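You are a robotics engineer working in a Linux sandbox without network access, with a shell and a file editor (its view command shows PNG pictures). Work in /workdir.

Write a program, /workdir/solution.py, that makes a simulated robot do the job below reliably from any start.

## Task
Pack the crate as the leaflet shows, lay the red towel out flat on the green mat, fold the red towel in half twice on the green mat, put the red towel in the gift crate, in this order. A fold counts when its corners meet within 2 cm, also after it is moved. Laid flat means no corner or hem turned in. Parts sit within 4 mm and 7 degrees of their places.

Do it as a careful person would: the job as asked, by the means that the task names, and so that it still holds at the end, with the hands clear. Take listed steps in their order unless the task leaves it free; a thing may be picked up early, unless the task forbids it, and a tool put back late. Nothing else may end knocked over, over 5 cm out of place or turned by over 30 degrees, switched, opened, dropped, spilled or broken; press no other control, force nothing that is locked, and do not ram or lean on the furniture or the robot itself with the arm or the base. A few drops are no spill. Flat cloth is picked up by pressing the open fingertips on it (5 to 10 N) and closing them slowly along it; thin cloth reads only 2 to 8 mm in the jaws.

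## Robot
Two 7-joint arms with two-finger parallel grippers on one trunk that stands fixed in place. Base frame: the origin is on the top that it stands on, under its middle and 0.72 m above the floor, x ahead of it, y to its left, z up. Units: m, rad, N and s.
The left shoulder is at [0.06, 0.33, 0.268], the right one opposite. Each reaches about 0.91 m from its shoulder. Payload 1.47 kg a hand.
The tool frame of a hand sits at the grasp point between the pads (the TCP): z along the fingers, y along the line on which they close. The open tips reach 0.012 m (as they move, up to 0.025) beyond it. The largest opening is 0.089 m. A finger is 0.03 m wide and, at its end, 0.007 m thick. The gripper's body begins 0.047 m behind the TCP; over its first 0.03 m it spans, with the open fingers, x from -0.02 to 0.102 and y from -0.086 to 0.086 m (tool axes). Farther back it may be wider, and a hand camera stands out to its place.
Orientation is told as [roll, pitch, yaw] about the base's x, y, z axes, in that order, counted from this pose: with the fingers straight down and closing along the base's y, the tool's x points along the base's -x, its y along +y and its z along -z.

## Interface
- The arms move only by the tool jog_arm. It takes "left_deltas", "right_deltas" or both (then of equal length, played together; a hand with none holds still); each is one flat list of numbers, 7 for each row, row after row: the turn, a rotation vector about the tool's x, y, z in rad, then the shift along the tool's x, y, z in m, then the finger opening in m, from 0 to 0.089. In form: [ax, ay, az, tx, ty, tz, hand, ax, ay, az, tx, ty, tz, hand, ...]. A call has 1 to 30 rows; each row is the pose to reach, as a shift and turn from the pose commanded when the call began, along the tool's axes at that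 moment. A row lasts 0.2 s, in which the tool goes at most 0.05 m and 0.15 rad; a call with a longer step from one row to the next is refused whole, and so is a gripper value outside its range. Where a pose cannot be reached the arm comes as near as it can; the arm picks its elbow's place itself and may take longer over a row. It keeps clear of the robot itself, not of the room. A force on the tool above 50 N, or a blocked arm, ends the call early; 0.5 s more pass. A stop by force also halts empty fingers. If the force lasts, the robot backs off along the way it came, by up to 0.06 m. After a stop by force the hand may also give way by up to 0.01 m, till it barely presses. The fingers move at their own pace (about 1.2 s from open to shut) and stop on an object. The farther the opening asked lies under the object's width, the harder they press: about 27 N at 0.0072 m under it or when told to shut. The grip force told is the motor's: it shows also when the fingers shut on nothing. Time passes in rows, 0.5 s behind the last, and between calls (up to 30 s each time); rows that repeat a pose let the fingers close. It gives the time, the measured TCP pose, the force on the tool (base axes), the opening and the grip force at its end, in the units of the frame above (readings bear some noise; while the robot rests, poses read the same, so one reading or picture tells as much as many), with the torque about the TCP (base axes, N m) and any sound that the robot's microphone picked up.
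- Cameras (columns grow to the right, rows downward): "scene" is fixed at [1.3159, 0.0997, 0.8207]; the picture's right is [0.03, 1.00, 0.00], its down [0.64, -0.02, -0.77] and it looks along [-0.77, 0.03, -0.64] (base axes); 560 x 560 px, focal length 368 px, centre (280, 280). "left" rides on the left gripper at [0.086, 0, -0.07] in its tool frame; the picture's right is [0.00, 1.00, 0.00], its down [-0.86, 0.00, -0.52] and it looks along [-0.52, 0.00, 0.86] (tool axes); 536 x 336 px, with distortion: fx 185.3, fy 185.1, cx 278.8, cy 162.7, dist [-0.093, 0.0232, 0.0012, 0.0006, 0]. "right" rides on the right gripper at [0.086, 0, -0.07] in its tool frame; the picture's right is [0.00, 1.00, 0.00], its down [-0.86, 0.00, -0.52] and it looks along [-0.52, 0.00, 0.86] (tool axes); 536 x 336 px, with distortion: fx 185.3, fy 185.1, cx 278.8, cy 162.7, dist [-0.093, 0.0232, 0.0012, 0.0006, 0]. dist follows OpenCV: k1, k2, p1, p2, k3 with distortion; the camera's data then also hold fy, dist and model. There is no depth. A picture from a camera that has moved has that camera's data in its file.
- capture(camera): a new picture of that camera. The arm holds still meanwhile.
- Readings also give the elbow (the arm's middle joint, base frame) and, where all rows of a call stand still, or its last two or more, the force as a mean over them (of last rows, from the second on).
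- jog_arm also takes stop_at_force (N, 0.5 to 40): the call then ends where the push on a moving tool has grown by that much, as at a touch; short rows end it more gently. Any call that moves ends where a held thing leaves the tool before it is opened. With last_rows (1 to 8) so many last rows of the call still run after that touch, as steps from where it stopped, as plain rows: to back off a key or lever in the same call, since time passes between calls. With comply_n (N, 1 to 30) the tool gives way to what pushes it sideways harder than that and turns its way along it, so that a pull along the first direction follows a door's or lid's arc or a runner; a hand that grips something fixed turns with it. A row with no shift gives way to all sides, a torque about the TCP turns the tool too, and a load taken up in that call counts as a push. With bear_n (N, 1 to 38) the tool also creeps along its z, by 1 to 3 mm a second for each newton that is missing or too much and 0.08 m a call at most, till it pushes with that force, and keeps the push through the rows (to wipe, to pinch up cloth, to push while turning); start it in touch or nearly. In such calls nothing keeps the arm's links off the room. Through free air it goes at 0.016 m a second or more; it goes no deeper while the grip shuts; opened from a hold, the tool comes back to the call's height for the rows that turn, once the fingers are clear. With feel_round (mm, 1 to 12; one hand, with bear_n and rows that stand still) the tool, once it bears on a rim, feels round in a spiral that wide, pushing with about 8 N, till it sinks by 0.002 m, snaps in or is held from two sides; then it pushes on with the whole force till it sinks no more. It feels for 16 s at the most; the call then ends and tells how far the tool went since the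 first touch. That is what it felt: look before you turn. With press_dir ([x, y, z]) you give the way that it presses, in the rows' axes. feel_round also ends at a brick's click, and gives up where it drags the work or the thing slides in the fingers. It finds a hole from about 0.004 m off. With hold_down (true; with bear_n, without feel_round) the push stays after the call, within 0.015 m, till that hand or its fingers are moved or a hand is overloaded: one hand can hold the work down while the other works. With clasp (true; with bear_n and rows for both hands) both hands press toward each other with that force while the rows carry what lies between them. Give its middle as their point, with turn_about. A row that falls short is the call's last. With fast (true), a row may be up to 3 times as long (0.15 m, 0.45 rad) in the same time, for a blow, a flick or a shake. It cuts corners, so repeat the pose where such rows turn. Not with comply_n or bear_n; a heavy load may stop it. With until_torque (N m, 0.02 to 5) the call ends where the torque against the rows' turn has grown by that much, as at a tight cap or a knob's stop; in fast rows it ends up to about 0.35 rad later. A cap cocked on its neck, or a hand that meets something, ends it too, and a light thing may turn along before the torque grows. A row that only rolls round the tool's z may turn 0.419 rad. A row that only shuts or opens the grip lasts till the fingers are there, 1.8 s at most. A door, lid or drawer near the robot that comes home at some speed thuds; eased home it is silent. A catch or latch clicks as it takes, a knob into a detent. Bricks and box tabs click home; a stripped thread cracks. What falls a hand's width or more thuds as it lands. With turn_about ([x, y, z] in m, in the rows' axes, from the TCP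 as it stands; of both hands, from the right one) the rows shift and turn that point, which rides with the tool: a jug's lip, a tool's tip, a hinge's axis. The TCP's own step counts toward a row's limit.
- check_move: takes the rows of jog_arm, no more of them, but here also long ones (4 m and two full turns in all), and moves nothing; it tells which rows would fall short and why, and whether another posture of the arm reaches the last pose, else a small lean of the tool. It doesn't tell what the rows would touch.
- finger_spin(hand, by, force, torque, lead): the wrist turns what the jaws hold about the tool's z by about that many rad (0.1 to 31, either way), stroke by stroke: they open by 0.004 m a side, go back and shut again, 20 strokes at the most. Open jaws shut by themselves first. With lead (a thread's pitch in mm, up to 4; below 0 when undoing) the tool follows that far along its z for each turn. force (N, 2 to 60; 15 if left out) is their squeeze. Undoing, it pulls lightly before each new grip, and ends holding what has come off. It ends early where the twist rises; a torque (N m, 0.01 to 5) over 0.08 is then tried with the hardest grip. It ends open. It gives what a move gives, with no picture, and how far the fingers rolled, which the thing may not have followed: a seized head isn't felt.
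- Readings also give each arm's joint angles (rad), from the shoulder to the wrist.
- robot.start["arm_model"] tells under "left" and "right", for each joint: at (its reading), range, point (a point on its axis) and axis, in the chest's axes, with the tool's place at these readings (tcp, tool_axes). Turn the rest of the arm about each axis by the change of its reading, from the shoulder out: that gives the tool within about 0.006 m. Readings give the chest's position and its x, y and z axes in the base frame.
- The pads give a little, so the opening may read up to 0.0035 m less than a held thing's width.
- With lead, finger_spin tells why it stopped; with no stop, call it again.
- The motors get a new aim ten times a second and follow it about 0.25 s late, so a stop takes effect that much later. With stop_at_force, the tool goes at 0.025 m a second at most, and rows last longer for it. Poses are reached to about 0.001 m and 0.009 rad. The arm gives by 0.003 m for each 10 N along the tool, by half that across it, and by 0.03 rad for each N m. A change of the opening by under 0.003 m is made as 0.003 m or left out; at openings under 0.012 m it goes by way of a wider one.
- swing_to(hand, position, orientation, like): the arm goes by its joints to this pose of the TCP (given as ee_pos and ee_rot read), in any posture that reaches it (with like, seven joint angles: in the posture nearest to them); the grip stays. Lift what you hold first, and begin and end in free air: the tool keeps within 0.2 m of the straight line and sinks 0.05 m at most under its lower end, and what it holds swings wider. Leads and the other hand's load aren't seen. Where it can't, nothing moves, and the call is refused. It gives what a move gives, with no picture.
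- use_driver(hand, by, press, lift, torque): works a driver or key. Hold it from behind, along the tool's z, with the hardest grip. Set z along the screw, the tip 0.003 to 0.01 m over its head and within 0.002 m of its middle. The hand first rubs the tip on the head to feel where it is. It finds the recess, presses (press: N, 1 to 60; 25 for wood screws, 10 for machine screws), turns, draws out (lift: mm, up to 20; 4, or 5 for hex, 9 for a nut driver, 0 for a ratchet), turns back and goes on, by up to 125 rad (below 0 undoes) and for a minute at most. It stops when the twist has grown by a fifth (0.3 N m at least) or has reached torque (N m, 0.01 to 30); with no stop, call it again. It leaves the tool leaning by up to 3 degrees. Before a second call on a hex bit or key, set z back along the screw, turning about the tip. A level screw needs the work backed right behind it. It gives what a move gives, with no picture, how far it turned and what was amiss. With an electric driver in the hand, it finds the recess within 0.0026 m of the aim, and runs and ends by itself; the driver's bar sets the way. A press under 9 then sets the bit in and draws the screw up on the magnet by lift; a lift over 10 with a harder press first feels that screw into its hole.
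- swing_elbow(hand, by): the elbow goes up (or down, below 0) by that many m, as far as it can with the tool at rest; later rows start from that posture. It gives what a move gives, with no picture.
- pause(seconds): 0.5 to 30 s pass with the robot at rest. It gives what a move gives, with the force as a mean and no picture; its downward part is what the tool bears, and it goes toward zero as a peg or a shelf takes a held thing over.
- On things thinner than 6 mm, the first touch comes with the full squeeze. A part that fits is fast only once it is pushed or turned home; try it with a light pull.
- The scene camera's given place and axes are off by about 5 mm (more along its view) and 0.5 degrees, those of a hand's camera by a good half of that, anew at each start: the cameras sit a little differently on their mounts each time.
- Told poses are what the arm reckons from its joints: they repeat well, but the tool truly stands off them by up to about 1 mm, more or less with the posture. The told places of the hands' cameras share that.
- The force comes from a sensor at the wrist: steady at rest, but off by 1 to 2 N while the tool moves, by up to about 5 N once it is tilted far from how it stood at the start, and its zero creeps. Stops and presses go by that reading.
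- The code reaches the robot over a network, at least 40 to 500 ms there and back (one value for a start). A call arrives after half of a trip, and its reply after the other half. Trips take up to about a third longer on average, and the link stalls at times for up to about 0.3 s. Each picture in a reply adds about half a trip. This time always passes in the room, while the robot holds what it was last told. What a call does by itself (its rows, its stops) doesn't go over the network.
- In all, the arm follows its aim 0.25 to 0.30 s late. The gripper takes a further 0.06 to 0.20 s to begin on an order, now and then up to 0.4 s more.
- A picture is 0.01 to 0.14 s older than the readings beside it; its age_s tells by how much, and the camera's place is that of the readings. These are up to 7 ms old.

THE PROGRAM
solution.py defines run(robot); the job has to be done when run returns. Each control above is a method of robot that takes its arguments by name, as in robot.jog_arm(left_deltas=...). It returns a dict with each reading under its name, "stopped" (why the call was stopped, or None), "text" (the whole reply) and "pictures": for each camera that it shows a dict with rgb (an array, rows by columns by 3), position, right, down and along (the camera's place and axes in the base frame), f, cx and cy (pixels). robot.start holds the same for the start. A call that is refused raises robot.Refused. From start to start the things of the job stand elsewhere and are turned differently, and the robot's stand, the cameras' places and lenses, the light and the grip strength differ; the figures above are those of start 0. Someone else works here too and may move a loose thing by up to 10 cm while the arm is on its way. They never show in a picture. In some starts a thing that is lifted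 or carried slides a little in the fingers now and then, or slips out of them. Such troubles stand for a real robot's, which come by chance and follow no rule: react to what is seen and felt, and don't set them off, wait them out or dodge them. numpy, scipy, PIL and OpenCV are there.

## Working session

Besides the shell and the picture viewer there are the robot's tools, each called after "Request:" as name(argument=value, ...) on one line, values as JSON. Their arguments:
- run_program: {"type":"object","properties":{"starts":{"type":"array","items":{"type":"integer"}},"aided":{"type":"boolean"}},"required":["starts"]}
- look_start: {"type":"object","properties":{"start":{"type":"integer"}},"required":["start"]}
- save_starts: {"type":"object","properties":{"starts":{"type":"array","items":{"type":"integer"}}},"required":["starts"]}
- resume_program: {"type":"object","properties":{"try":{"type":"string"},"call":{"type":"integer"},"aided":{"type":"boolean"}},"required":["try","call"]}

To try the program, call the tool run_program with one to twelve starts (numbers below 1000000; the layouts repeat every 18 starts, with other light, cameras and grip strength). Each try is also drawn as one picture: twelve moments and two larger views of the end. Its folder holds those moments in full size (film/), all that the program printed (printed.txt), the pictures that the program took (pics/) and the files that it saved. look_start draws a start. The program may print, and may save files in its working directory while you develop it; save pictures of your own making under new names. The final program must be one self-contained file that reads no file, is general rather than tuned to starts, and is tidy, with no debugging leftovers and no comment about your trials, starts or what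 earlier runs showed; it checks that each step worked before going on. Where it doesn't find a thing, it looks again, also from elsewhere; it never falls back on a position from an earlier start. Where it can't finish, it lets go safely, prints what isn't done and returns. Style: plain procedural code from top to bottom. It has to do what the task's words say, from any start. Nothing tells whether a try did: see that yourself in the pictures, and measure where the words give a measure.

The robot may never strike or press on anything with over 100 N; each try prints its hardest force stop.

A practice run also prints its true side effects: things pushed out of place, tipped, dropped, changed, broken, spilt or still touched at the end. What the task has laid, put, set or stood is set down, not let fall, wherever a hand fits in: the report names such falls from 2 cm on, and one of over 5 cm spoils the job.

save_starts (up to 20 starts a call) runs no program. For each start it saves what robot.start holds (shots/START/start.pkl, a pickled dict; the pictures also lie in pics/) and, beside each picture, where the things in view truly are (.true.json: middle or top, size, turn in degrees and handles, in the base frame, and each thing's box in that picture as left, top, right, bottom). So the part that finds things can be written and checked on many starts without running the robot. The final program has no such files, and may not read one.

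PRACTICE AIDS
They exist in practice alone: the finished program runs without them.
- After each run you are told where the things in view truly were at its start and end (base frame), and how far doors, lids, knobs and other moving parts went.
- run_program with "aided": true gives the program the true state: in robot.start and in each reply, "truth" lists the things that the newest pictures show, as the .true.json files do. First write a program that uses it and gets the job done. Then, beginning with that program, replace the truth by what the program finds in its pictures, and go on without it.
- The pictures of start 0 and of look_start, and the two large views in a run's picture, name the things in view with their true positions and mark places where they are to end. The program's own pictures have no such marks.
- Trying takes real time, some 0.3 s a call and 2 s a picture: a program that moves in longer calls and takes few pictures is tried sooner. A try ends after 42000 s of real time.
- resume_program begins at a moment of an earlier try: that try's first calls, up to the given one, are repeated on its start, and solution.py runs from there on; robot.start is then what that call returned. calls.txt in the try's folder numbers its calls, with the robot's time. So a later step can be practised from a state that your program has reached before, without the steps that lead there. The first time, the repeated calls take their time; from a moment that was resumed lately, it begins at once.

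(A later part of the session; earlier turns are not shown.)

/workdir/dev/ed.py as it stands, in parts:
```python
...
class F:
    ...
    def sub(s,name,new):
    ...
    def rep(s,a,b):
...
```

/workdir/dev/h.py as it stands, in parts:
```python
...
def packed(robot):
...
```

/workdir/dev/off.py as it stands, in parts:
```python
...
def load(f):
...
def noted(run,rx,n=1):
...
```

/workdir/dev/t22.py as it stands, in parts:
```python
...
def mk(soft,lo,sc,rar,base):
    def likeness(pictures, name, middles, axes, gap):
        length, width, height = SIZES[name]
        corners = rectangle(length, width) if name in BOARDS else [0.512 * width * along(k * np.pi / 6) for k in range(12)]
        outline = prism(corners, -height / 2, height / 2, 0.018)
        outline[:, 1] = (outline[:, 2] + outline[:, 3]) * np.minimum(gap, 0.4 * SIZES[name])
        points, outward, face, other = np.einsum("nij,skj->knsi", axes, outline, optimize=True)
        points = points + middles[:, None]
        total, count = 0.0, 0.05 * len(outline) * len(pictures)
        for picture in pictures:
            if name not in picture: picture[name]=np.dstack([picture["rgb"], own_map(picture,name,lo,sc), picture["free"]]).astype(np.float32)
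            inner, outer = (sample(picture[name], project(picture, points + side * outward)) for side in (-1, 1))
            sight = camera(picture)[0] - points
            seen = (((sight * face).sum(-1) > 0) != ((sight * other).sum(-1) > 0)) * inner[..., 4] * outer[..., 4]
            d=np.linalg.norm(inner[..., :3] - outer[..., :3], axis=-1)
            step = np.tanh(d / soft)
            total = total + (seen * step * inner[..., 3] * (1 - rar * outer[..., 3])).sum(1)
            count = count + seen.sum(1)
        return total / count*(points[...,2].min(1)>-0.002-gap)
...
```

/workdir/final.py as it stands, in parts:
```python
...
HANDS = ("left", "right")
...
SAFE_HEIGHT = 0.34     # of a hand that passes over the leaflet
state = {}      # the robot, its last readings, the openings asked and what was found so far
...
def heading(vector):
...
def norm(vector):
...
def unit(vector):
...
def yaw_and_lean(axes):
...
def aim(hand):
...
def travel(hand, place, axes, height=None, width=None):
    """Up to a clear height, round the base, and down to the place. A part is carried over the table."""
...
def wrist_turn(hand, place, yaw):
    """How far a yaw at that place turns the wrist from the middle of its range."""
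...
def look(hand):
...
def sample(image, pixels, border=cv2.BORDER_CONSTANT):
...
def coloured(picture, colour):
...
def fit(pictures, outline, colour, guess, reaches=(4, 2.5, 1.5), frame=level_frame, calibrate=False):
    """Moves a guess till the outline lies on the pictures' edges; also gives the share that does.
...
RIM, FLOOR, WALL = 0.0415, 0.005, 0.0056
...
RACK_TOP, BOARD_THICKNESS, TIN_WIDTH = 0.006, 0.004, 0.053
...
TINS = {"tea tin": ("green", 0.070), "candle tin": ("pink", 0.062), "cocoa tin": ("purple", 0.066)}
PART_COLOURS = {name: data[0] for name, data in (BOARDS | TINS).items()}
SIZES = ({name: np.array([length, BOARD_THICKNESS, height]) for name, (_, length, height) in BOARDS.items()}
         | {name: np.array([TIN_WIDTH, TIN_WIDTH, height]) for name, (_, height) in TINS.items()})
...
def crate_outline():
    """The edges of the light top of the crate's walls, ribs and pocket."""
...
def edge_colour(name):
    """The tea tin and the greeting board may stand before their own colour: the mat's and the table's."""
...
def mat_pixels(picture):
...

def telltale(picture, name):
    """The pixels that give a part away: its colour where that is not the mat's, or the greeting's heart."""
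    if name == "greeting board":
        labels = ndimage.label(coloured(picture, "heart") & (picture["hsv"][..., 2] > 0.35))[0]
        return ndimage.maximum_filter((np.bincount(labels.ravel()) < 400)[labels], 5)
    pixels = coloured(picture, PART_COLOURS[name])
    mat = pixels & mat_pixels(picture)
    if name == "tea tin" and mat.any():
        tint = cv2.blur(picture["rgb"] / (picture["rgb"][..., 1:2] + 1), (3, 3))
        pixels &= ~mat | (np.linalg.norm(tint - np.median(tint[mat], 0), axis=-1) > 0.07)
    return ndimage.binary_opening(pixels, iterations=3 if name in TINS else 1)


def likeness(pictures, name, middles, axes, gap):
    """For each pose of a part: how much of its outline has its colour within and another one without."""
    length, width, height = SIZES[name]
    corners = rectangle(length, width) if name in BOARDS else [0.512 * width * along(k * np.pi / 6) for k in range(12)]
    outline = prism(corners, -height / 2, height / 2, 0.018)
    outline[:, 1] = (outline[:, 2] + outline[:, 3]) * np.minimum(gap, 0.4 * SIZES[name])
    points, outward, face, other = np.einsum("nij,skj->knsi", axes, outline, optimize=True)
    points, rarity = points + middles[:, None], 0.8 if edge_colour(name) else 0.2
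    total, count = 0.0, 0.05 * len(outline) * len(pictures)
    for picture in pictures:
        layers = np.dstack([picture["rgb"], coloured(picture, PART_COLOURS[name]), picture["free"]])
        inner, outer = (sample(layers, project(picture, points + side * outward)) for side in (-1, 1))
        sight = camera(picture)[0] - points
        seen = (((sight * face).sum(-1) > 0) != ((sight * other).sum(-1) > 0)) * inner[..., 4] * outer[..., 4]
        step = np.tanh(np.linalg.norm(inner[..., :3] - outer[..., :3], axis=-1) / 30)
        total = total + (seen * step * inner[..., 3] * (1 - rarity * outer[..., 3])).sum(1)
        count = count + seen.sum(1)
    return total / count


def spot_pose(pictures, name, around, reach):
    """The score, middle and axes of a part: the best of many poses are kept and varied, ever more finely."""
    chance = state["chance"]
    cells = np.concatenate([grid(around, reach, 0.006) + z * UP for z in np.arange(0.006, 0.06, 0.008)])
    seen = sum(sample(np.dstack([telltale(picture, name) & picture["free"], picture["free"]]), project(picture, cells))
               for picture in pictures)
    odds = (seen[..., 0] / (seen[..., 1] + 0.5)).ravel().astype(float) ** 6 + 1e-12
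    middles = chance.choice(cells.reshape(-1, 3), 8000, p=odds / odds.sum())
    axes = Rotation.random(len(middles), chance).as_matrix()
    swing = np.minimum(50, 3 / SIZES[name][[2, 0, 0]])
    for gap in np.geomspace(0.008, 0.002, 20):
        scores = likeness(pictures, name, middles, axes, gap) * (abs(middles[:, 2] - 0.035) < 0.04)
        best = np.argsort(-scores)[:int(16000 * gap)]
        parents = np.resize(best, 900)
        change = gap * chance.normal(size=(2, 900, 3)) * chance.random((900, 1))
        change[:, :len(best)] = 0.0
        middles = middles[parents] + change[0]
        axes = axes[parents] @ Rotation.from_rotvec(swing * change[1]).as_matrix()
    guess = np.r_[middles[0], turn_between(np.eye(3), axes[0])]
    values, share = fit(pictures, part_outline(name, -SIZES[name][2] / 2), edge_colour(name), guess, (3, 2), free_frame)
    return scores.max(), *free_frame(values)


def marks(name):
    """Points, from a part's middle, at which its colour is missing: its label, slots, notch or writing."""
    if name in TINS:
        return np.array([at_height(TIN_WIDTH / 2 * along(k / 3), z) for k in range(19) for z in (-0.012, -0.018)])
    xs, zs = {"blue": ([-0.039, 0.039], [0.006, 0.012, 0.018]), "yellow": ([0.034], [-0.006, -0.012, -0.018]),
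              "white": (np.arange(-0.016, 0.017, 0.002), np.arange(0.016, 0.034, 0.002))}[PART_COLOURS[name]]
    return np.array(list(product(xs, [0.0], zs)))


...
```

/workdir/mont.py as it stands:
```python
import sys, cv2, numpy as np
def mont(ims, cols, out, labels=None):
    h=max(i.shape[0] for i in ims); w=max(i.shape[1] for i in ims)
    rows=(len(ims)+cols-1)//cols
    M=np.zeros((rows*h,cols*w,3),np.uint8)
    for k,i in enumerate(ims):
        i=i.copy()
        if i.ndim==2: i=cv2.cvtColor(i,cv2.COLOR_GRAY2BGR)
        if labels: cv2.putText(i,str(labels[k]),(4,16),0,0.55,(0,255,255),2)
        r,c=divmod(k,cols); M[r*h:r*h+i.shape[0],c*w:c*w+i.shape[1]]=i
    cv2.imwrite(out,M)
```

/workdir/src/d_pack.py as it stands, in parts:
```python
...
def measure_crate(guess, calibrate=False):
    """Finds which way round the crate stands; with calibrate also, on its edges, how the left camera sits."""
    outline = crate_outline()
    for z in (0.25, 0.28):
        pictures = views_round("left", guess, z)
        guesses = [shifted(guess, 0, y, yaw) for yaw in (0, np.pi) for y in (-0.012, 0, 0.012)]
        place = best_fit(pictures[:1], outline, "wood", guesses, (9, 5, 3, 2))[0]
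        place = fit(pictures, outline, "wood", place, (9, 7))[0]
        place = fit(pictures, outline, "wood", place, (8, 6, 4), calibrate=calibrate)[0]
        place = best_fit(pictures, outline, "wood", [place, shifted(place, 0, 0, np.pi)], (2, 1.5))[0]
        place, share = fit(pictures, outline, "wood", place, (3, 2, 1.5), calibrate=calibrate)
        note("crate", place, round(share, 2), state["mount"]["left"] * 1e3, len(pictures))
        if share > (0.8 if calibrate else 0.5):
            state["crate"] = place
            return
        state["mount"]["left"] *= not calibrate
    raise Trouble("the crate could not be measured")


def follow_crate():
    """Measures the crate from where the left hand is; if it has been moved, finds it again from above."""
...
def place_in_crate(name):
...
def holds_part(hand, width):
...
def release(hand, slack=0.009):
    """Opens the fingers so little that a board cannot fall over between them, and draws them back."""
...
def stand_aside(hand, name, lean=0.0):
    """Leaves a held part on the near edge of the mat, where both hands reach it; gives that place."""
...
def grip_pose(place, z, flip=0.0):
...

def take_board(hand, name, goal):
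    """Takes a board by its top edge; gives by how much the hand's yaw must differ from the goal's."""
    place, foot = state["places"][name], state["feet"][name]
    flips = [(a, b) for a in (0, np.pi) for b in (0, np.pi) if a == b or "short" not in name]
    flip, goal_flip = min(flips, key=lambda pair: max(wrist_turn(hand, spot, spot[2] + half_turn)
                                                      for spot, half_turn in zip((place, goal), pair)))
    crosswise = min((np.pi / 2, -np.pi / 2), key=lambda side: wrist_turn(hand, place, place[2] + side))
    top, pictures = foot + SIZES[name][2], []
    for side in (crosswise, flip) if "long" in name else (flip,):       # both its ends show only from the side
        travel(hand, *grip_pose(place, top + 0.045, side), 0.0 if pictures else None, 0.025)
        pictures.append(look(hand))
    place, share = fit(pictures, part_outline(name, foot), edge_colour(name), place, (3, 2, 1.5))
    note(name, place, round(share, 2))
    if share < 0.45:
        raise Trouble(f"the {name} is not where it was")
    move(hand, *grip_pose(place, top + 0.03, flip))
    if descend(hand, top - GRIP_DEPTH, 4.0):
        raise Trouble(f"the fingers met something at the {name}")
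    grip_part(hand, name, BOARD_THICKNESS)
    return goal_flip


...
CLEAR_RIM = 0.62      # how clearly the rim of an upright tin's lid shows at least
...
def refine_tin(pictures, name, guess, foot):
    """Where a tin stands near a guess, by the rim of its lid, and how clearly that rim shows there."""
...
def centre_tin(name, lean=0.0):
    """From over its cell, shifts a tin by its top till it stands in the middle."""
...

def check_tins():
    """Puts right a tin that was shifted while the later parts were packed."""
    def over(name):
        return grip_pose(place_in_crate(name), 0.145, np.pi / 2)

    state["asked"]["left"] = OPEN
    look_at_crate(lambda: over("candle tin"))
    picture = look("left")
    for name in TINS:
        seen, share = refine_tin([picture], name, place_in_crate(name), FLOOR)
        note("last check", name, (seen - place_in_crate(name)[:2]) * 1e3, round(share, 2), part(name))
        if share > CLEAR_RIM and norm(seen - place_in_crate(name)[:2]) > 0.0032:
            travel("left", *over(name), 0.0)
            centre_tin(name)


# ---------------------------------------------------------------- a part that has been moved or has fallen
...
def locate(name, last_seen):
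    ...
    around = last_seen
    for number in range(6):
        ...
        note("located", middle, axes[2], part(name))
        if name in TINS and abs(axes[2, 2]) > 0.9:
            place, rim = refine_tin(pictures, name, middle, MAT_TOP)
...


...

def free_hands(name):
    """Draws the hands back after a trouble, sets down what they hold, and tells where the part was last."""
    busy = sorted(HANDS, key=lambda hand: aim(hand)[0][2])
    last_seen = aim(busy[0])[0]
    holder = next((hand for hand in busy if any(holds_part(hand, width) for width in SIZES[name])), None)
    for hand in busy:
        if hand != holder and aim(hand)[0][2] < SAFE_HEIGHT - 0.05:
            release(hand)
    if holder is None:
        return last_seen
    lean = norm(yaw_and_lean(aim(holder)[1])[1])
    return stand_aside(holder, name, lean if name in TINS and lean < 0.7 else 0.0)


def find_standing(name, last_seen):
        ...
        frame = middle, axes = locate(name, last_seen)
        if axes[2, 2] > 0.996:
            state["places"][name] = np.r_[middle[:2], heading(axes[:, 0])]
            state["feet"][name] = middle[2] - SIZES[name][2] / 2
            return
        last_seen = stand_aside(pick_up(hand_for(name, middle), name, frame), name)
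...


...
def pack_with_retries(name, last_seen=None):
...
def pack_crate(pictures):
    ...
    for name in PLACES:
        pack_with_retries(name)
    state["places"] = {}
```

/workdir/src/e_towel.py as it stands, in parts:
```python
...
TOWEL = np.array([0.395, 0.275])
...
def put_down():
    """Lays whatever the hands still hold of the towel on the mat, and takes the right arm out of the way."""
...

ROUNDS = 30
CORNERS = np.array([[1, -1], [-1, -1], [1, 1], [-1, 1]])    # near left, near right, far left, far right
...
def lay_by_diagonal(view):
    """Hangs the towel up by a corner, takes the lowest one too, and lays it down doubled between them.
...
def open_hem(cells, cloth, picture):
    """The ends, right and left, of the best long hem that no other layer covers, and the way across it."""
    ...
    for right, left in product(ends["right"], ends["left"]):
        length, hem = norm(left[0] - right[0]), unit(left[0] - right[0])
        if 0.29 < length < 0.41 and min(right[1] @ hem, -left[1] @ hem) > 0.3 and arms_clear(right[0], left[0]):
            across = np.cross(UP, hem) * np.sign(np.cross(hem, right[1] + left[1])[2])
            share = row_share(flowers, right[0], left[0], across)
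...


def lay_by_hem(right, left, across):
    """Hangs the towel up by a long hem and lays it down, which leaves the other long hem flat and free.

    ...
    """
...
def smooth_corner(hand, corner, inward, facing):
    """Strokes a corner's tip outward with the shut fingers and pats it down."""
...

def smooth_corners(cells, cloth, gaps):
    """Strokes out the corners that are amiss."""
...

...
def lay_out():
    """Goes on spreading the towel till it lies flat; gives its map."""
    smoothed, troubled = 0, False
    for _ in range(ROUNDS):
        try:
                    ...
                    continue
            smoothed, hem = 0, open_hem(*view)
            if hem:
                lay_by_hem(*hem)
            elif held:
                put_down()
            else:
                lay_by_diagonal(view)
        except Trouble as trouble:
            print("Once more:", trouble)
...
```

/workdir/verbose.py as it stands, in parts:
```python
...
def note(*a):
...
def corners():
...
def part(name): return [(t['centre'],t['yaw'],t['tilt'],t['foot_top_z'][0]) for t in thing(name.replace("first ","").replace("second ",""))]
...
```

View /workdir/viz/a.png

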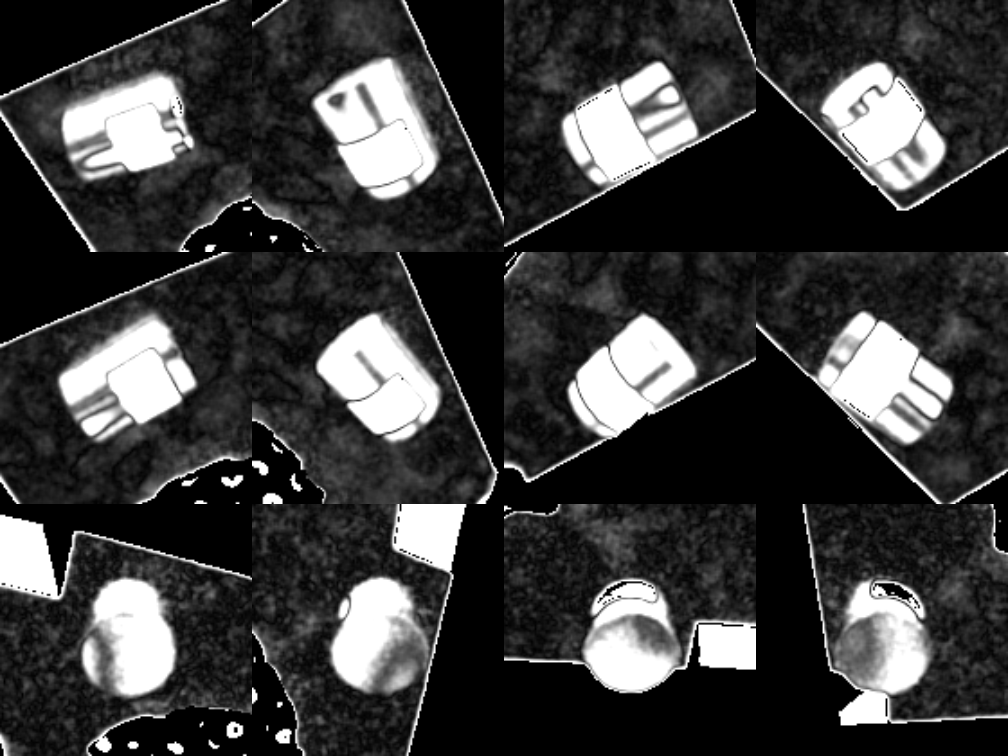

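```bash
cd /workdir && python - <<'E'
import sys; sys.path.insert(0,'dev')
from ed import F
with F('c_things.py') as f:
    f.sub('telltale','''def own_colour(picture, name):
    """How much each pixel has a part's colour. On the mat, the tea tin shows by its tint and its label."""
    own = coloured(picture, PART_COLOURS[name])
    mat = ndimage.binary_erosion(mat_pixels(picture), iterations=4, border_value=1)
    if name != "tea tin" or not (own & mat).any():
        return own
    tint = cv2.blur(picture["rgb"] / (picture["rgb"][..., 1:2] + 1), (3, 3))
    unlike = np.linalg.norm(tint - np.median(tint[own & mat], 0), axis=-1)
    label = mat & (picture["hsv"][..., 1] < 0.3) & (picture["hsv"][..., 2] > 0.5)
    return np.clip(unlike / 0.06 - 0.2, 0, 1) * (own | label)


def telltale(picture, name):
    """The pixels that give a part away: its colour, or the greeting's heart."""
    if name == "greeting board":
        labels = ndimage.label(coloured(picture, "heart") & (picture["hsv"][..., 2] > 0.35))[0]
        return ndimage.maximum_filter((np.bincount(labels.ravel()) < 400)[labels], 5)
    pixels = coloured(picture, PART_COLOURS[name]) & (own_colour(picture, name) > 0.95)
    return ndimage.binary_opening(pixels, iterations=3 if name in TINS else 1)
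''')
    f.rep('''    points, rarity = points + middles[:, None], 0.8 if edge_colour(name) else 0.2
''','''    points = points + middles[:, None]
    rarity, clear_step = 0.2 if name == "greeting board" else 0.8, 12 if name in TINS else 30
''')
    f.rep('''        layers = np.dstack([picture["rgb"], coloured(picture, PART_COLOURS[name]), picture["free"]])
        inner, outer = (sample(layers, project''','''        inner, outer = (sample(picture["layers"], project''')
    f.rep("axis=-1) / 30)","axis=-1) / clear_step)")
    f.rep("    return total / count\n","    return total / count * (points[..., 2].min(1) > -0.003 - gap)\n")
    f.rep('''    chance = state["chance"]
''','''    chance = state["chance"]
    for picture in pictures:
        picture["layers"] = np.dstack([picture["rgb"], own_colour(picture, name), picture["free"]])
''')
with F('d_pack.py') as f:
    f.rep('if name in TINS and abs(axes[2, 2]) > 0.9:','if name in TINS:')
    f.sub('free_hands','''def free_hands(name):
    """Draws the hands back after a trouble, sets down what they hold, and tells where the part was last."""
    busy = sorted((hand for hand in HANDS if aim(hand)[0][2] < SAFE_HEIGHT - 0.05), key=lambda hand: aim(hand)[0][2])
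    last_seen = aim(busy[0])[0] if busy else state["places"][name]
    holder = next((hand for hand in (*busy, *HANDS) if any(holds_part(hand, width) for width in SIZES[name])), None)
    for hand in busy:
        if hand != holder:
            release(hand)
    if holder is None:
        return last_seen
    lean = norm(yaw_and_lean(aim(holder)[1])[1])
    return stand_aside(holder, name, lean if name in TINS and lean < 0.7 else 0.0)
''')
    f.rep('''        if axes[2, 2] > 0.996:
            state["places"][name] = np.r_[middle[:2], heading(axes[:, 0])]
''','''        state["places"][name] = np.r_[middle[:2], heading(axes[:, 0])]
        if axes[2, 2] > 0.996:
''')
    f.rep('''        pack_with_retries(name)
    state["places"] = {}''','''        pack_with_retries(name)
    check_tins()
    state["places"] = {}''')
with F('e_towel.py') as f:
    f.rep('''def lay_by_hem(right, left, across):''','''def flat_hem(right, left):
    """Whether a hem lies at its full length between two clean corners."""
    return (norm(left[0] - right[0]) > TOWEL[0] - 0.016 and max(left[2], right[2] or 1.0) < 0.15
            and abs(left[1] @ right[1]) < 0.4)


def lay_by_hem(right, left, across):''')
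    f.rep('''    length, hem = norm(left[0] - right[0]), unit(left[0] - right[0])
    flat = length > TOWEL[0] - 0.016 and max(left[2], right[2] or 1.0) < 0.15 and abs(left[1] @ right[1]) < 0.4
''','''    length, hem, flat = norm(left[0] - right[0]), unit(left[0] - right[0]), flat_hem(right, left)
''')
    f.rep('''def smooth_corners(cells, cloth, gaps):''','''def smooth_hem(right, left, across):
    """Strokes out the left end of a hem, which is apt to curl."""
    hem = unit(left[0] - right[0])
    missing, inward = np.clip(TOWEL[0] - norm(left[0] - right[0]), 0.0, 0.035), unit(0.4 * across - hem)
    smooth_corner("left", left[0] + missing * hem + 0.008 * across, inward, -inward)


def smooth_corners(cells, cloth, gaps):''')
    f.rep('''            smoothed, hem = 0, open_hem(*view)
            if hem:
                lay_by_hem(*hem)
            elif held:
                put_down()
            else:
                lay_by_diagonal(view)
''','''            hem = open_hem(*view)
            if hem and hem[0][2] and not flat_hem(*hem[:2]) and not smoothed:
                smoothed = 1
                smooth_hem(*hem)
                continue
            smoothed, lays = 0, lays + 1
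            if hem and (lays < 5 or flat_hem(*hem[:2])):
                lay_by_hem(*hem)
            elif held:
                put_down()
            else:
                lays = 0
                lay_by_diagonal(view)
''')
    f.rep("    smoothed, troubled = 0, False\n","    smoothed, lays, troubled = 0, 0, False\n")
E
python build.py && python dev/lint.py final.py | grep -v shadows; cd dev && timeout 550 python t19.py; cat dry.py | head -60
```

```text
2211 lines
DUPLICATES set()
undefined set()
unused {'_', 'run'}
long []
133_start1013 tea tin [ 0.536 -0.08   0.026] 89 | 0.67 err  1 tilt 88 0.70 err  1 tilt 88 rim 0.44 2.8s
133_start1015 tea tin [ 0.524 -0.043  0.038] 0 | 0.64 err  1 tilt  0 0.62 err  1 tilt  1 rim 0.71 3.0s
133_start1016 candle tin [0.773 0.112 0.031] 0 | 0.55 err 16 tilt 48 0.55 err 16 tilt 48 rim 0.79 2.3s
133_start1016 candle tin [0.276 0.187 0.029] 89 | 0.70 err  0 tilt 89 0.70 err  0 tilt 89 rim 0.51 2.4s
133_start1016 candle tin [0.262 0.196 0.034] 0 | 0.74 err  0 tilt  0 0.73 err  0 tilt  0 rim 0.89 2.4s
140_start1023 candle tin [0.676 0.08  0.031] 0 | 0.77 err  0 tilt  0 0.77 err  0 tilt  0 rim 0.72 2.4s
140_start1024 candle tin [0.703 0.149 0.031] 0 | 0.68 err  0 tilt  0 0.66 err  0 tilt  1 rim 0.71 2.3s
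140_start1026 tea tin [ 0.738 -0.011  0.035] 0 | 0.55 err 15 tilt 35 0.56 err 15 tilt 36 rim 0.73 2.9s
140_start1026 tea tin [0.298 0.181 0.029] 89 | 0.65 err  1 tilt 88 0.66 err  2 tilt 87 rim 0.50 2.9s
140_start1026 tea tin [0.268 0.21  0.029] 89 | 0.73 err  2 tilt 89 0.74 err  1 tilt 89 rim 0.52 3.0s
140_start1028 tea tin [0.604 0.276 0.035] 0 | 0.59 err  1 tilt  3 0.58 err  1 tilt  1 rim 0.66 2.9s
140_start1033 tea tin [ 0.539 -0.067  0.038] 0 | 0.59 err  2 tilt  3 0.59 err  2 tilt  3 rim 0.66 3.0s
from off import *
import dev.h as H
run=sys.argv[1]; noted(run,'xxx')
for t,L in truth(int(run[-4:])).items():
    if 'leaf' in t or 'rack' in t or 'towel' in t: print(t,[mm(p) for p in L])
G=lay_out.__globals__
state.update(aim={h:(SHOULDER[h]+[0.4,0,0.05],tool_axes(np.pi)) for h in HANDS},asked={h:0 for h in HANDS},places={},tried=[],now={'stopped':None})
def j(h): state['now'][h+'_joint angles']=[0]*6+[JOINT_SENSE[h]*(np.pi-polar(h,*aim(h))[3])]
for h in HANDS: j(h)
import inspect
def play(paths,**o):
    who=[f.function for f in inspect.stack()[1:-1]][::-1]
    for h,rows in paths.items():
        r=[wrist_reach(h,*x[:2]) for x in rows]; w=[wrist_turn(h,x[0]-WRIST*x[1][:,2],yaw_and_lean(x[1])[0]) for x in rows]
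        state['aim'][h]=rows[-1][:2]; j(h)
        if max(r)>0.695 or min(r)<0.2 or max(w)>2.6: print(' ',who,h,mm(rows[-1][0]),'reach %.3f..%.3f turn %.2f lean %.2f'%(min(r),max(r),max(w),norm(yaw_and_lean(rows[-1][1])[1])))
def low():
    state['aim']['right']=hanging_place(0.44),level_hand('right'); return 0.45
G.update(play=play,raise_elbow=lambda h:0,mend_posture=lambda h:0,holds_cloth=lambda h:True,opening=lambda h:0.004,grip_force=lambda h:25,note=lambda *a:0,corners=lambda:0,pose=aim,take_lowest=low,
  take_free_corner=lambda *a:pinch_corner('left',on_mat(0.1,0),way(-1,0)),tighten=lambda *a:norm(held_at('left')-held_at('right'))+0.05,look=lambda h:0,rel=lambda:0,clamp_fold=lambda:gather('left',on_mat(-0.03,0.02),way(0,1),0.028),square_up=lambda f:0,follow_crate=lambda:1)
state['robot'].pause=lambda **k:state['now']
def T(n,f):
    print(n)
    try: f()
    except Trouble as e: print('  TROUBLE',e,[(x.name,x.lineno) for x in traceback.extract_tb(e.__traceback__)][2:])
import traceback
for a in (0,0.12,0.16,-0.16,-0.1):
    p=viewpoint(on_mat(a,0.035,0.36),heading(way(0,-1)),0.2); print(a,round(wrist_reach('left',*p),3),mm(p[0]),mm(drawn_in('left',*p)[0]))
p=viewpoint(at_height(shifted(state["crate"], 0, BAY_Y), 0.23), heading(way(0, -1)), 0.4); print(wrist_reach('left',*p),mm(p[0]),mm(crate_view()[0]))
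T('diag',lambda:lay_by_diagonal(()))
d=lambda a:way(np.cos(np.radians(a)),np.sin(np.radians(a)))
if not base_in_way():
  T('hem1',lambda:lay_by_hem((on_mat(-0.235,-0.175),d(22),None),(on_mat(0.08,0.05),d(260),0.1),d(-55)))
  T('hem2',lambda:lay_by_hem((on_mat(-0.115,0.05),d(280),0.1),(on_mat(0.2,-0.17),d(160),0.2),d(235)))
  T('flat',lambda:lay_by_hem((on_mat(-0.21,0.03),d(-40),0.1),(on_mat(0.18,0.07),d(230),0.1),d(275)))
for side,end in CORNERS:
    h="right" if side < 0 and (end < 0 or not base_in_way()) else "left"
    T('smooth',lambda:(smooth_corner(h,on_mat(side*0.19-0.01,0.035+end*0.137),-unit(way(0.3*side,end)),way(0,1)),back_off(h)))
G.update(frame_of=lambda *a:(on_mat(-0.01,0.035),np.array([way(1,0),way(0,1)]),TOWEL),flowers_on=lambda *a:np.zeros((1,3)))
T('once',lambda:fold_once(0,0,0)); T('again',fold_again); T('stow',stow)
T('dragL',lambda:drag_out('left')); T('dragR',lambda:drag_out('right'))
state['aim']={h:(p,reaching(h,p,f)) for h,p,f in (('left',on_mat(0.1,0,0.2),d(180)),('right',on_mat(-0.2,0,0.2),d(0)))}; T('put',put_down)
```

```bash
cd /workdir/dev && python - <<'E'
from off import *
for s in (1013,1022,1023,1024,1028,1029,1030):
    run=f'140_start{s}'; l,c,fs=noted(run,r'^# check greeting',1)[-1]; p=load(fs[-1])
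    cr=[x for x in noted(run,r'^# crate',1) if x[1]<=c][-1][0]; state['crate']=np.array([float(x) for x in re.findall(r'-?\d+\.?\d*',cr)[:3]])/1e3
    pl,sh=fit([p], crate_outline(), "wood", state["crate"], (7, 5, 3, 2, 1.5))
    print(s,((pl-state['crate'])*1e3).round(1),round(sh,2),[(((lambda r:(((r[0]-place_in_crate(n)[:2])*1e3).round(1).tolist(),round(float(r[1]),2)))(refine_tin([p],n,place_in_crate(n),FLOOR)))) for n in TINS])
E
grep -h "^# check.*tin" ../runs/140_start10{22,30}/log.txt | cut -c1-100
```

```text
1013 [0.3 0.  0.5] 0.85 [([2.8, 8.5], 0.58), ([8.5, 9.2], 0.88), ([1.3, -0.2], 0.9)]
1022 [-0.2  0.1 -0.6] 0.73 [([-16.7, 21.8], 0.58), ([-1.2, 1.8], 0.91), ([2.0, 0.5], 0.87)]
1023 [0.3 0.1 0.9] 0.83 [([4.0, 8.0], 0.59), ([0.8, -1.2], 0.91), ([0.5, -1.5], 0.89)]
1024 [-0.  -0.1 -0.5] 0.87 [([1.0, -0.2], 0.67), ([0.5, -1.2], 0.92), ([0.3, -1.2], 0.91)]
1028 [ 0.1 -0.1 -0.3] 0.85 [([-14.0, 26.5], 0.47), ([-0.7, 0.5], 0.9), ([-0.7, -0.7], 0.87)]
1029 [-0.3 -0.1 -0.4] 0.85 [([-5.2, 17.5], 0.6), ([-0.5, 1.3], 0.91), ([0.5, 0.5], 0.88)]
1030 [ 0.2 -0.7  2. ] 0.8 [([-12.2, 22.5], 0.61), ([0.3, -0.5], 0.91), ([0.5, -3.0], 0.89)]
# check tea tin [0.25 0.  ] 0.72 [([0.025, 0.532, 0.04], -124.0, 0, 0.005)]
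# check candle tin [-0.5   2.25] 0.9 [([-0.033, 0.589, 0.036], -99.0, 0, 0.005)]
# check cocoa tin [2. 1.] 0.84 [([-0.086, 0.644, 0.038], 151.0, 0, 0.005)]
# check greeting board 0.0 [ 30.2812 -25.267   45.0401] 1.0 [([-0.066, 0.554, 0.065], -45.0, 1, 0.02
# check greeting board -0.05 [-2.1273 -0.5396 11.4015] 1.0 [([-0.066, 0.554, 0.065], -45.0, 1, 0.022
# check tea tin [0.5  1.75] 0.74 [([0.025, 0.534, 0.04], -131.0, 0, 0.005)]
# check candle tin [-0.25  0.75] 0.9 [([-0.032, 0.589, 0.036], 152.0, 0, 0.005)]
# check cocoa tin [ 0.25 -1.75] 0.84 [([-0.088, 0.643, 0.038], -79.0, 0, 0.005)]
# check greeting board 0.0 [ -0.4991  -2.1334 -11.0282] 0.91 [([-0.064, 0.551, 0.065], -44.0, 1, 0.0
```

```bash
cd /workdir && python - <<'E'
import sys; sys.path.insert(0,'dev')
from ed import F
with F('d_pack.py') as f:
    f.rep('''def take_board(hand, name, goal):''','''def crosswise(hand, place):
    return min((np.pi / 2, -np.pi / 2), key=lambda side: wrist_turn(hand, place, place[2] + side))


def take_board(hand, name, goal):''')
    f.rep('''    crosswise = min((np.pi / 2, -np.pi / 2), key=lambda side: wrist_turn(hand, place, place[2] + side))
''','')
    f.rep('''    for side in (crosswise, flip) if "long" in name else (flip,):       # both its ends show only from the side''',
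          '''    for side in (crosswise(hand, place), flip) if "long" in name else (flip,):      # its ends show from the side''')
    f.sub('check_tins','''def check_tins():
    """Puts right a tin that was shifted while the later parts were packed."""
    def over(name):
        return grip_pose(place_in_crate(name), 0.145, crosswise("left", state["crate"]))

    follow_crate()
    travel("left", *over("candle tin"))
    picture = look("left")
    note("crate from there", fit([picture], crate_outline(), "wood", state["crate"], (7, 5, 3, 2, 1.5)), state["crate"])
    for name in TINS:
        seen, share = refine_tin([picture], name, place_in_crate(name), FLOOR)
        note("last check", name, (seen - place_in_crate(name)[:2]) * 1e3, round(share, 2), part(name))
        if share > CLEAR_RIM and norm(seen - place_in_crate(name)[:2]) > 0.0034:
            travel("left", *over(name), 0.0, TIN_WIDTH + 0.006)
            centre_tin(name)
''')
with F('e_towel.py') as f: f.rep('ROUNDS = 30','ROUNDS = 40')
E
python build.py && python dev/lint.py final.py | grep -v shadows; cat verbose.py; grep -n "Once more\|TROUBLE" runs/140_start1051/log.txt | cut -c1-120 | head; grep "^# \(crate\|hold\|foot\|IN\|stood\|long\|first\)" runs/140_start1051/log.txt | cut -c1-120 | head -30
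```

```text
2214 lines
DUPLICATES set()
undefined set()
unused {'_', 'run'}
long []
"python verbose.py [minutes]: self-contained solution.py that keeps the notes and writes log.txt"
import glob,sys
s='\n\n'.join(open(f).read() for f in sorted(glob.glob('/workdir/src/*.py')))
h=open('/workdir/dev/h.py').read(); spy=h[h.index('class Spy'):h.index('def source')]
spy=spy.replace("t=time.time(); s.n+=1","t=time.time(); s.n+=1\n            if t-T0[0]>%d: raise TimeoutError('practice time is up')"%(60*int(sys.argv[1])))
s+='''

import time,pickle,traceback
np.set_printoptions(precision=4,suppress=True,linewidth=170)
T0=[0]
'''+spy+'''
def note(*a):
    state['robot'].note(*a)
    if a[0]=='FLAT' and thing('red towel'): ORDER[:]=[{(0,0):0,(0,1):1,(1,1):2,(1,0):3}[(int(toM(p)[0]>0),int(toM(p)[1]>0.03))] for p in thing('red towel')[0]['own_corners']]
    if 'mat' in state and 'crate' in state: pickle.dump({**{k:state[k] for k in ('mount','gains','mat','crate')},'hanging':on_mat(-0.15,0.02)},open('cal.pkl','wb'))
def thing(name): return [t for t in state['robot'].truth or [] if t['name']==name]
def toM(p):
    d=np.array(p)-on_mat(0,0); return np.array([d@way(1,0),d@way(0,1),d[2]])
def mm(p): return '(%d,%d,%d)'%tuple(np.round(toM(p)*1e3))
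def corners():
    t=thing('red towel')
    return (' '.join(map(mm,t[0]['own_corners'])),t[0]['lies_open'],t[0]['top_z']) if t else ''
def rel():
    t=thing('red towel')
    if not t: return ''
    c=np.array([toM(p) for p in t[0]['own_corners']])*1e3; c=c[np.argsort(ORDER)] if ORDER else c
    return ' '.join('(%d,%d,%d)'%tuple(p) for p in np.round(np.r_[c[:1],c[1:]-c[0]*[1,1,0]])), round(max(norm(a-b) for a in c for b in c)), t[0]['top_z']
ORDER=[]
def part(name): return [(t['centre'],t['yaw'],t['tilt'],t['foot_top_z'][0]) for t in thing(name.replace("first ","").replace("second ",""))]
job=run
def run(robot):
    T0[0]=time.time()
    try: job(Spy(robot))
    except Exception as e:
        print('CRASH',repr(e)); note('FAILED',repr(e),[(x.name,x.lineno) for x in traceback.extract_tb(e.__traceback__)][1:7])
    note('END',round((time.time()-T0[0])/60),'min',time.strftime('%H:%M'))
'''
if len(sys.argv)>2: s+='\nimport os,re\nSTART=int((re.findall(r"start(\\d+)",os.getcwd()) or [0])[-1])\n'+open(sys.argv[2]).read()
open('/workdir/solution.py','w').write(s)
243:# TROUBLE the long divider did not go in
269:# TROUBLE stopped in row 5 (left hand): the held thing left the tool; the commanded pose is now the measured one
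321:# TROUBLE stopped in row 14 (left hand): the held thing left the tool; the commanded pose is now the measured one
346:# TROUBLE the fingers met something at the long divider
426:# TROUBLE stopped in row 11 (left hand): the held thing left the tool; the commanded pose is now the measured one
513:# TROUBLE stopped in row 4 (left hand): the held thing left the tool; the commanded pose is now the measured one
573:# TROUBLE stopped in row 8 (left hand): the held thing left the tool; the commanded pose is now the measured one
730:# TROUBLE the long divider did not go in
755:# TROUBLE stopped in row 5 (left hand): the held thing left the tool; the commanded pose is now the measured one
803:# TROUBLE stopped in row 12 (left hand): the held thing left the tool; the commanded pose is now the measured one
# crate [0.6886 0.44   4.7042] 0.84 [ 7.595  -1.3721  2.8689 -1.7661 -8.7174  8.4988] 3
# long divider [ 0.6503 -0.3466 -0.0046] 0.59
# first short divider [ 0.5793 -0.2233  0.0031] 0.79
# first short divider [ 0.5798 -0.2839 -0.0033] 0.9
# long divider [ 0.6487 -0.3441 -0.0062] 1.0
# stood [([0.537, -0.062, 0.028], -91.0, 0, 0.003)]
# long divider [ 0.5376 -0.0613 -1.5907] 0.56
# crate [ 690.0339  438.9792 4703.809 ] 0.96
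# hold [([0.634, 0.44, 0.101], 90.0, 0, 0.075)] [0.6338 0.4404 0.125 ]
# foot 0.0431 [0.1582 0.0094 0.044 ] 2.1 0.03
# foot 0.0431 [-1.0461  0.4166 -0.7744] 3.2 -0.14
# foot 0.0431 [-0.152   1.3235  0.1616] 3.1 0.05
# foot 0.0431 [ 1.2686 -1.4596 -0.7741] 3.2 -0.03
# foot 0.0431 [-0.8325 -1.8839  0.1604] 1.5 -0.11
# foot 0.0431 [1.1462 1.2739 0.161 ] 2.6 0.09
# foot 0.0328 [-0.894  -1.0454  0.161 ] 0.5 -0.07
# foot 0.0248 [-1.5798 -0.7525  0.1607] 2.4 -0.15
# crate [ 689.9832  438.796  4701.8381] 0.93
# hold [([0.635, 0.439, 0.103], 89.0, 0, 0.077)] [0.6343 0.4389 0.1253]
# foot 0.0418 [-0.51   -0.0944 -0.4276] 2.6 -0.01
# foot 0.0418 [ 0.2837  0.6578 -0.194 ] 1.8 -0.05
# foot 0.0235 [-1.4048 -1.1012  0.6256] 2.4 -0.05
# crate [ 689.5329  438.1967 4702.989 ] 0.93
# hold [([0.634, 0.44, 0.102], 89.0, 0, 0.077)] [0.6339 0.4393 0.1251]
# foot 0.0421 [-0.4815 -0.1799 -0.562 ] 2.5 0.05
# foot 0.0421 [0.618  0.6709 0.491 ] 2.3 -0.06
# foot 0.0421 [-2.2145 -1.0515  0.4913] 2.3 -0.07
# foot 0.0421 [-0.2842  1.267   0.4914] 2.6 -0.03
# foot 0.0421 [ 0.5318 -0.9385 -0.562 ] 2.9 0.1
# foot 0.0421 [-0.1791 -0.4416  0.4912] 2.8 -0.06
```

```bash
cd /workdir && f=runs/140_start1051/log.txt; for n in 269 321 426 513 573 755; do sed -n "$((n-7)),$((n))p" $f | grep -v check_move | sed -E 's/ T=.*w=/ w=/; s/ q=\[[^]]*\]//' | cut -c1-170; grep -A0 "^# located" <(tail -n +$n $f) | head -1 | cut -c1-150; echo; done
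```

```text
196 jog_a t=381.8 (5) l n=28 p=[0.5378, -0.0639, 0.1005] r=[-0.002, -0.002, 1.557] F=[0.0, -0.6, 0.5] w=0.0245 g=0.1  
197 capture {'camera': 'left'}
# long divider [ 0.5384 -0.0692  1.5623] 0.56
198 jog_a t=383.2 (1) l n=1 p=[0.5384, -0.0691, 0.084] r=[-0.002, -0.003, 1.557] F=[-0.4, -0.3, 0.1] w=0.0245 g=0.0  
199 jog_a t=385.3 (2) l n=7 p=[0.5384, -0.0689, 0.0525] r=[-0.002, -0.003, 1.557] F=[0.0, -0.3, -0.2] w=0.0245 g=0.1 {'stop_at_force': 4.0} 
200 jog_a t=386.9 (2) l n=1 p=[0.5383, -0.0689, 0.0525] r=[-0.002, -0.003, 1.557] F=[-0.6, -0.4, 0.3] w=0.0041 g=18.9  
201 jog_a t=388.5 (2) l n=30 p=[0.5399, -0.0638, 0.1894] r=[0.007, 0.0, 1.592] F=[-0.4, -0.2, 0.1] w=0.0 g=17.0  ['stopped in row 5 (left hand): the held thing left the t
# TROUBLE stopped in row 5 (left hand): the held thing left the tool; the commanded pose is now the measured one
# located [ 0.5404 -0.0651  0.0304] [-0.0011 -0.0028 -1.    ] [([0.54, -0.067, 0.028], -91.0, 0, 0.003)]

235 jog_a t=451.6 (1) l n=2 p=[0.6321, 0.4401, 0.0945] r=[-0.002, 0.0, -1.573] F=[0.1, -0.3, 0.0] w=0.0041 g=19.2  
236 jog_a t=453.0 (2) l n=3 p=[0.6318, 0.44, 0.0908] r=[-0.001, -0.005, -1.572] F=[0.2, 0.1, 1.1] w=0.0041 g=18.9  
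237 jog_a t=457.1 (5) l n=30 p=[0.6318, 0.4405, 0.0737] r=[-0.001, -0.003, -1.572] F=[-0.2, 0.5, 1.3] w=0.0041 g=18.9 {'stop_at_force': 1.8} ["stopped in row 17 (left han
238 jog_a t=458.0 (1) l n=1 p=[0.632, 0.4405, 0.0737] r=[-0.002, -0.003, -1.574] F=[-0.3, 0.1, 2.4] w=0.0041 g=18.7  
# foot 0.0257 [-1.6024 -1.1319  0.2337] 2.4 -0.1
240 jog_a t=461.8 (5) l n=25 p=[0.6819, 0.4385, 0.125] r=[-0.005, -0.003, -3.101] F=[-0.3, -0.4, 0.1] w=0.0 g=16.6  ['stopped in row 14 (left hand): the held thing left t
# TROUBLE stopped in row 14 (left hand): the held thing left the tool; the commanded pose is now the measured one
# located [0.6753 0.4024 0.0089] [ 0.006   0.9999 -0.011 ] [([0.676, 0.402, 0.007], 30.0, 90, 0.005)]

321 jog_a t=653.4 (1) l n=1 p=[0.6322, 0.4388, 0.0768] r=[0.003, -0.003, -1.574] F=[-0.1, 0.1, 0.1] w=0.0041 g=19.1  
# foot 0.029 [-0.0582 -0.2787 -0.0836] 0.3 -0.04
322 jog_a t=654.6 (2) l n=2 p=[0.6322, 0.4385, 0.0806] r=[-0.002, 0.003, -1.574] F=[0.1, -0.4, -0.2] w=0.0041 g=19.2  
323 jog_a t=656.0 (2) l n=3 p=[0.6323, 0.4387, 0.0768] r=[-0.001, 0.0, -1.574] F=[0.3, 0.1, 1.1] w=0.0041 g=19.1  
# foot 0.029 [-0.1026 -0.3703 -0.0841] 1.3 -0.16
325 jog_a t=659.1 (4) l n=25 p=[0.6694, 0.4377, 0.1249] r=[-0.003, -0.002, -2.719] F=[-0.2, 0.1, 0.1] w=0.0 g=16.2  ['stopped in row 11 (left hand): the held thing left t
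# TROUBLE stopped in row 11 (left hand): the held thing left the tool; the commanded pose is now the measured one
# located [0.6515 0.4513 0.0087] [0.0011 0.9999 0.0135] [([0.651, 0.451, 0.007], -130.0, 90, 0.005)]

391 jog_a t=817.7 (8) l n=25 p=[0.7285, 0.4378, 0.0824] r=[0.0, -0.002, 2.018] F=[0.0, -0.3, -0.9] w=0.0041 g=18.9  
392 jog_a t=821.8 (6) l n=27 p=[0.7291, 0.4383, 0.055] r=[0.0, 0.0, 2.018] F=[0.1, -0.1, 0.5] w=0.0041 g=19.3 {'stop_at_force': 3.0} ["stopped in row 17 (left hand): the 
393 jog_a t=822.9 (1) l n=1 p=[0.729, 0.4383, 0.0549] r=[0.0, 0.0, 2.018] F=[0.2, -0.2, -0.1] w=0.012 g=0.1  
394 jog_a t=823.9 (1) l n=1 p=[0.7288, 0.4385, 0.0528] r=[0.0, 0.0, 2.018] F=[-0.1, -0.2, 0.0] w=0.012 g=0.1  
395 jog_a t=825.2 (1) l n=1 p=[0.7289, 0.4385, 0.0529] r=[0.0, 0.0, 2.018] F=[0.0, -0.3, 0.1] w=0.0041 g=18.5  
# regripped [([0.727, 0.442, 0.03], 116.0, 0, 0.005)]
396 jog_a t=826.8 (2) l n=23 p=[0.7107, 0.4367, 0.1244] r=[-0.001, 0.004, 2.258] F=[-0.1, -0.3, -0.2] w=0.0 g=17.0  ['stopped in row 4 (left hand): the held thing left th
# TROUBLE stopped in row 4 (left hand): the held thing left the tool; the commanded pose is now the measured one
# located [0.7108 0.4388 0.0087] [-0.0031 -0.9999 -0.0158] [([0.711, 0.439, 0.007], 123.0, 90, 0.005)]

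441 jog_a t=935.1 (3) l n=14 p=[0.5364, -0.0618, 0.1013] r=[0.0, 0.003, 1.548] F=[0.3, -0.3, 0.1] w=0.0252 g=0.0  
442 capture {'camera': 'left'}
# long divider [ 0.5365 -0.0664  1.5533] 0.64
443 jog_a t=936.3 (1) l n=1 p=[0.5366, -0.066, 0.0861] r=[0.0, 0.003, 1.548] F=[0.2, -0.2, -0.1] w=0.0252 g=0.0  
444 jog_a t=938.5 (1) l n=7 p=[0.5365, -0.0663, 0.0528] r=[0.0, 0.003, 1.548] F=[-0.2, -0.2, -0.1] w=0.0252 g=0.1 {'stop_at_force': 4.0} 
445 jog_a t=940.0 (2) l n=1 p=[0.5365, -0.0663, 0.0531] r=[0.001, 0.004, 1.557] F=[0.1, -0.2, 0.0] w=0.0041 g=18.8  
446 jog_a t=942.3 (3) l n=30 p=[0.5494, 0.0067, 0.19] r=[-0.002, 0.003, 1.993] F=[0.0, -0.4, -0.4] w=0.0 g=15.9  ['heard: thud', 'stopped in row 8 (left hand): the held t
# TROUBLE stopped in row 8 (left hand): the held thing left the tool; the commanded pose is now the measured one
# located [ 0.5411 -0.0313  0.0299] [ 0.0065 -0.0029 -1.    ] [([0.542, -0.032, 0.028], -82.0, 0, 0.003)]

576 jog_a t=1202.6 (6) l n=28 p=[0.5364, -0.0609, 0.1001] r=[-0.002, -0.003, 1.561] F=[0.2, -0.6, 0.2] w=0.0247 g=0.1  
577 capture {'camera': 'left'}
# long divider [ 0.5369 -0.0647 -1.581 ] 0.62
578 jog_a t=1203.8 (1) l n=1 p=[0.5371, -0.0646, 0.0853] r=[-0.002, -0.003, 1.561] F=[0.0, -0.4, -0.1] w=0.0247 g=0.0  
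579 jog_a t=1206.0 (2) l n=7 p=[0.5372, -0.0645, 0.0526] r=[-0.002, -0.003, 1.561] F=[0.1, -0.7, -0.1] w=0.0247 g=0.1 {'stop_at_force': 4.0} 
580 jog_a t=1207.5 (2) l n=1 p=[0.5371, -0.0646, 0.0526] r=[-0.002, -0.003, 1.561] F=[-0.3, -0.6, -0.1] w=0.0041 g=18.7  
581 jog_a t=1209.1 (2) l n=30 p=[0.537, -0.0637, 0.1861] r=[-0.002, -0.003, 1.559] F=[0.2, -0.5, -0.4] w=0.0 g=17.2  ['stopped in row 5 (left hand): the held thing left t
# TROUBLE stopped in row 5 (left hand): the held thing left the tool; the commanded pose is now the measured one
# located [ 0.5374 -0.0604  0.0304] [ 0.0001  0.0016 -1.    ] [([0.537, -0.062, 0.028], -91.0, 0, 0.003)]
```

```bash
cd /workdir && python - <<'E'
import sys; sys.path.insert(0,'dev')
from ed import F
with F('d_pack.py') as f:
    f.rep("    for z in (0.25, 0.28):\n        pictures = views_round","    for z, least in ((0.25, 0.87), (0.28, 0.8)):\n        pictures = views_round")
    f.rep("(0.8 if calibrate else 0.5)","(least if calibrate else 0.5)")
E
python build.py && python dev/lint.py final.py | grep -v shadows; python verbose.py 55 && python -c "import ast;ast.parse(open('solution.py').read())" && mkdir -p bak/141 && cp src/*.py bak/141/
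```

```text
2214 lines
DUPLICATES set()
undefined set()
unused {'_', 'run'}
long []
```

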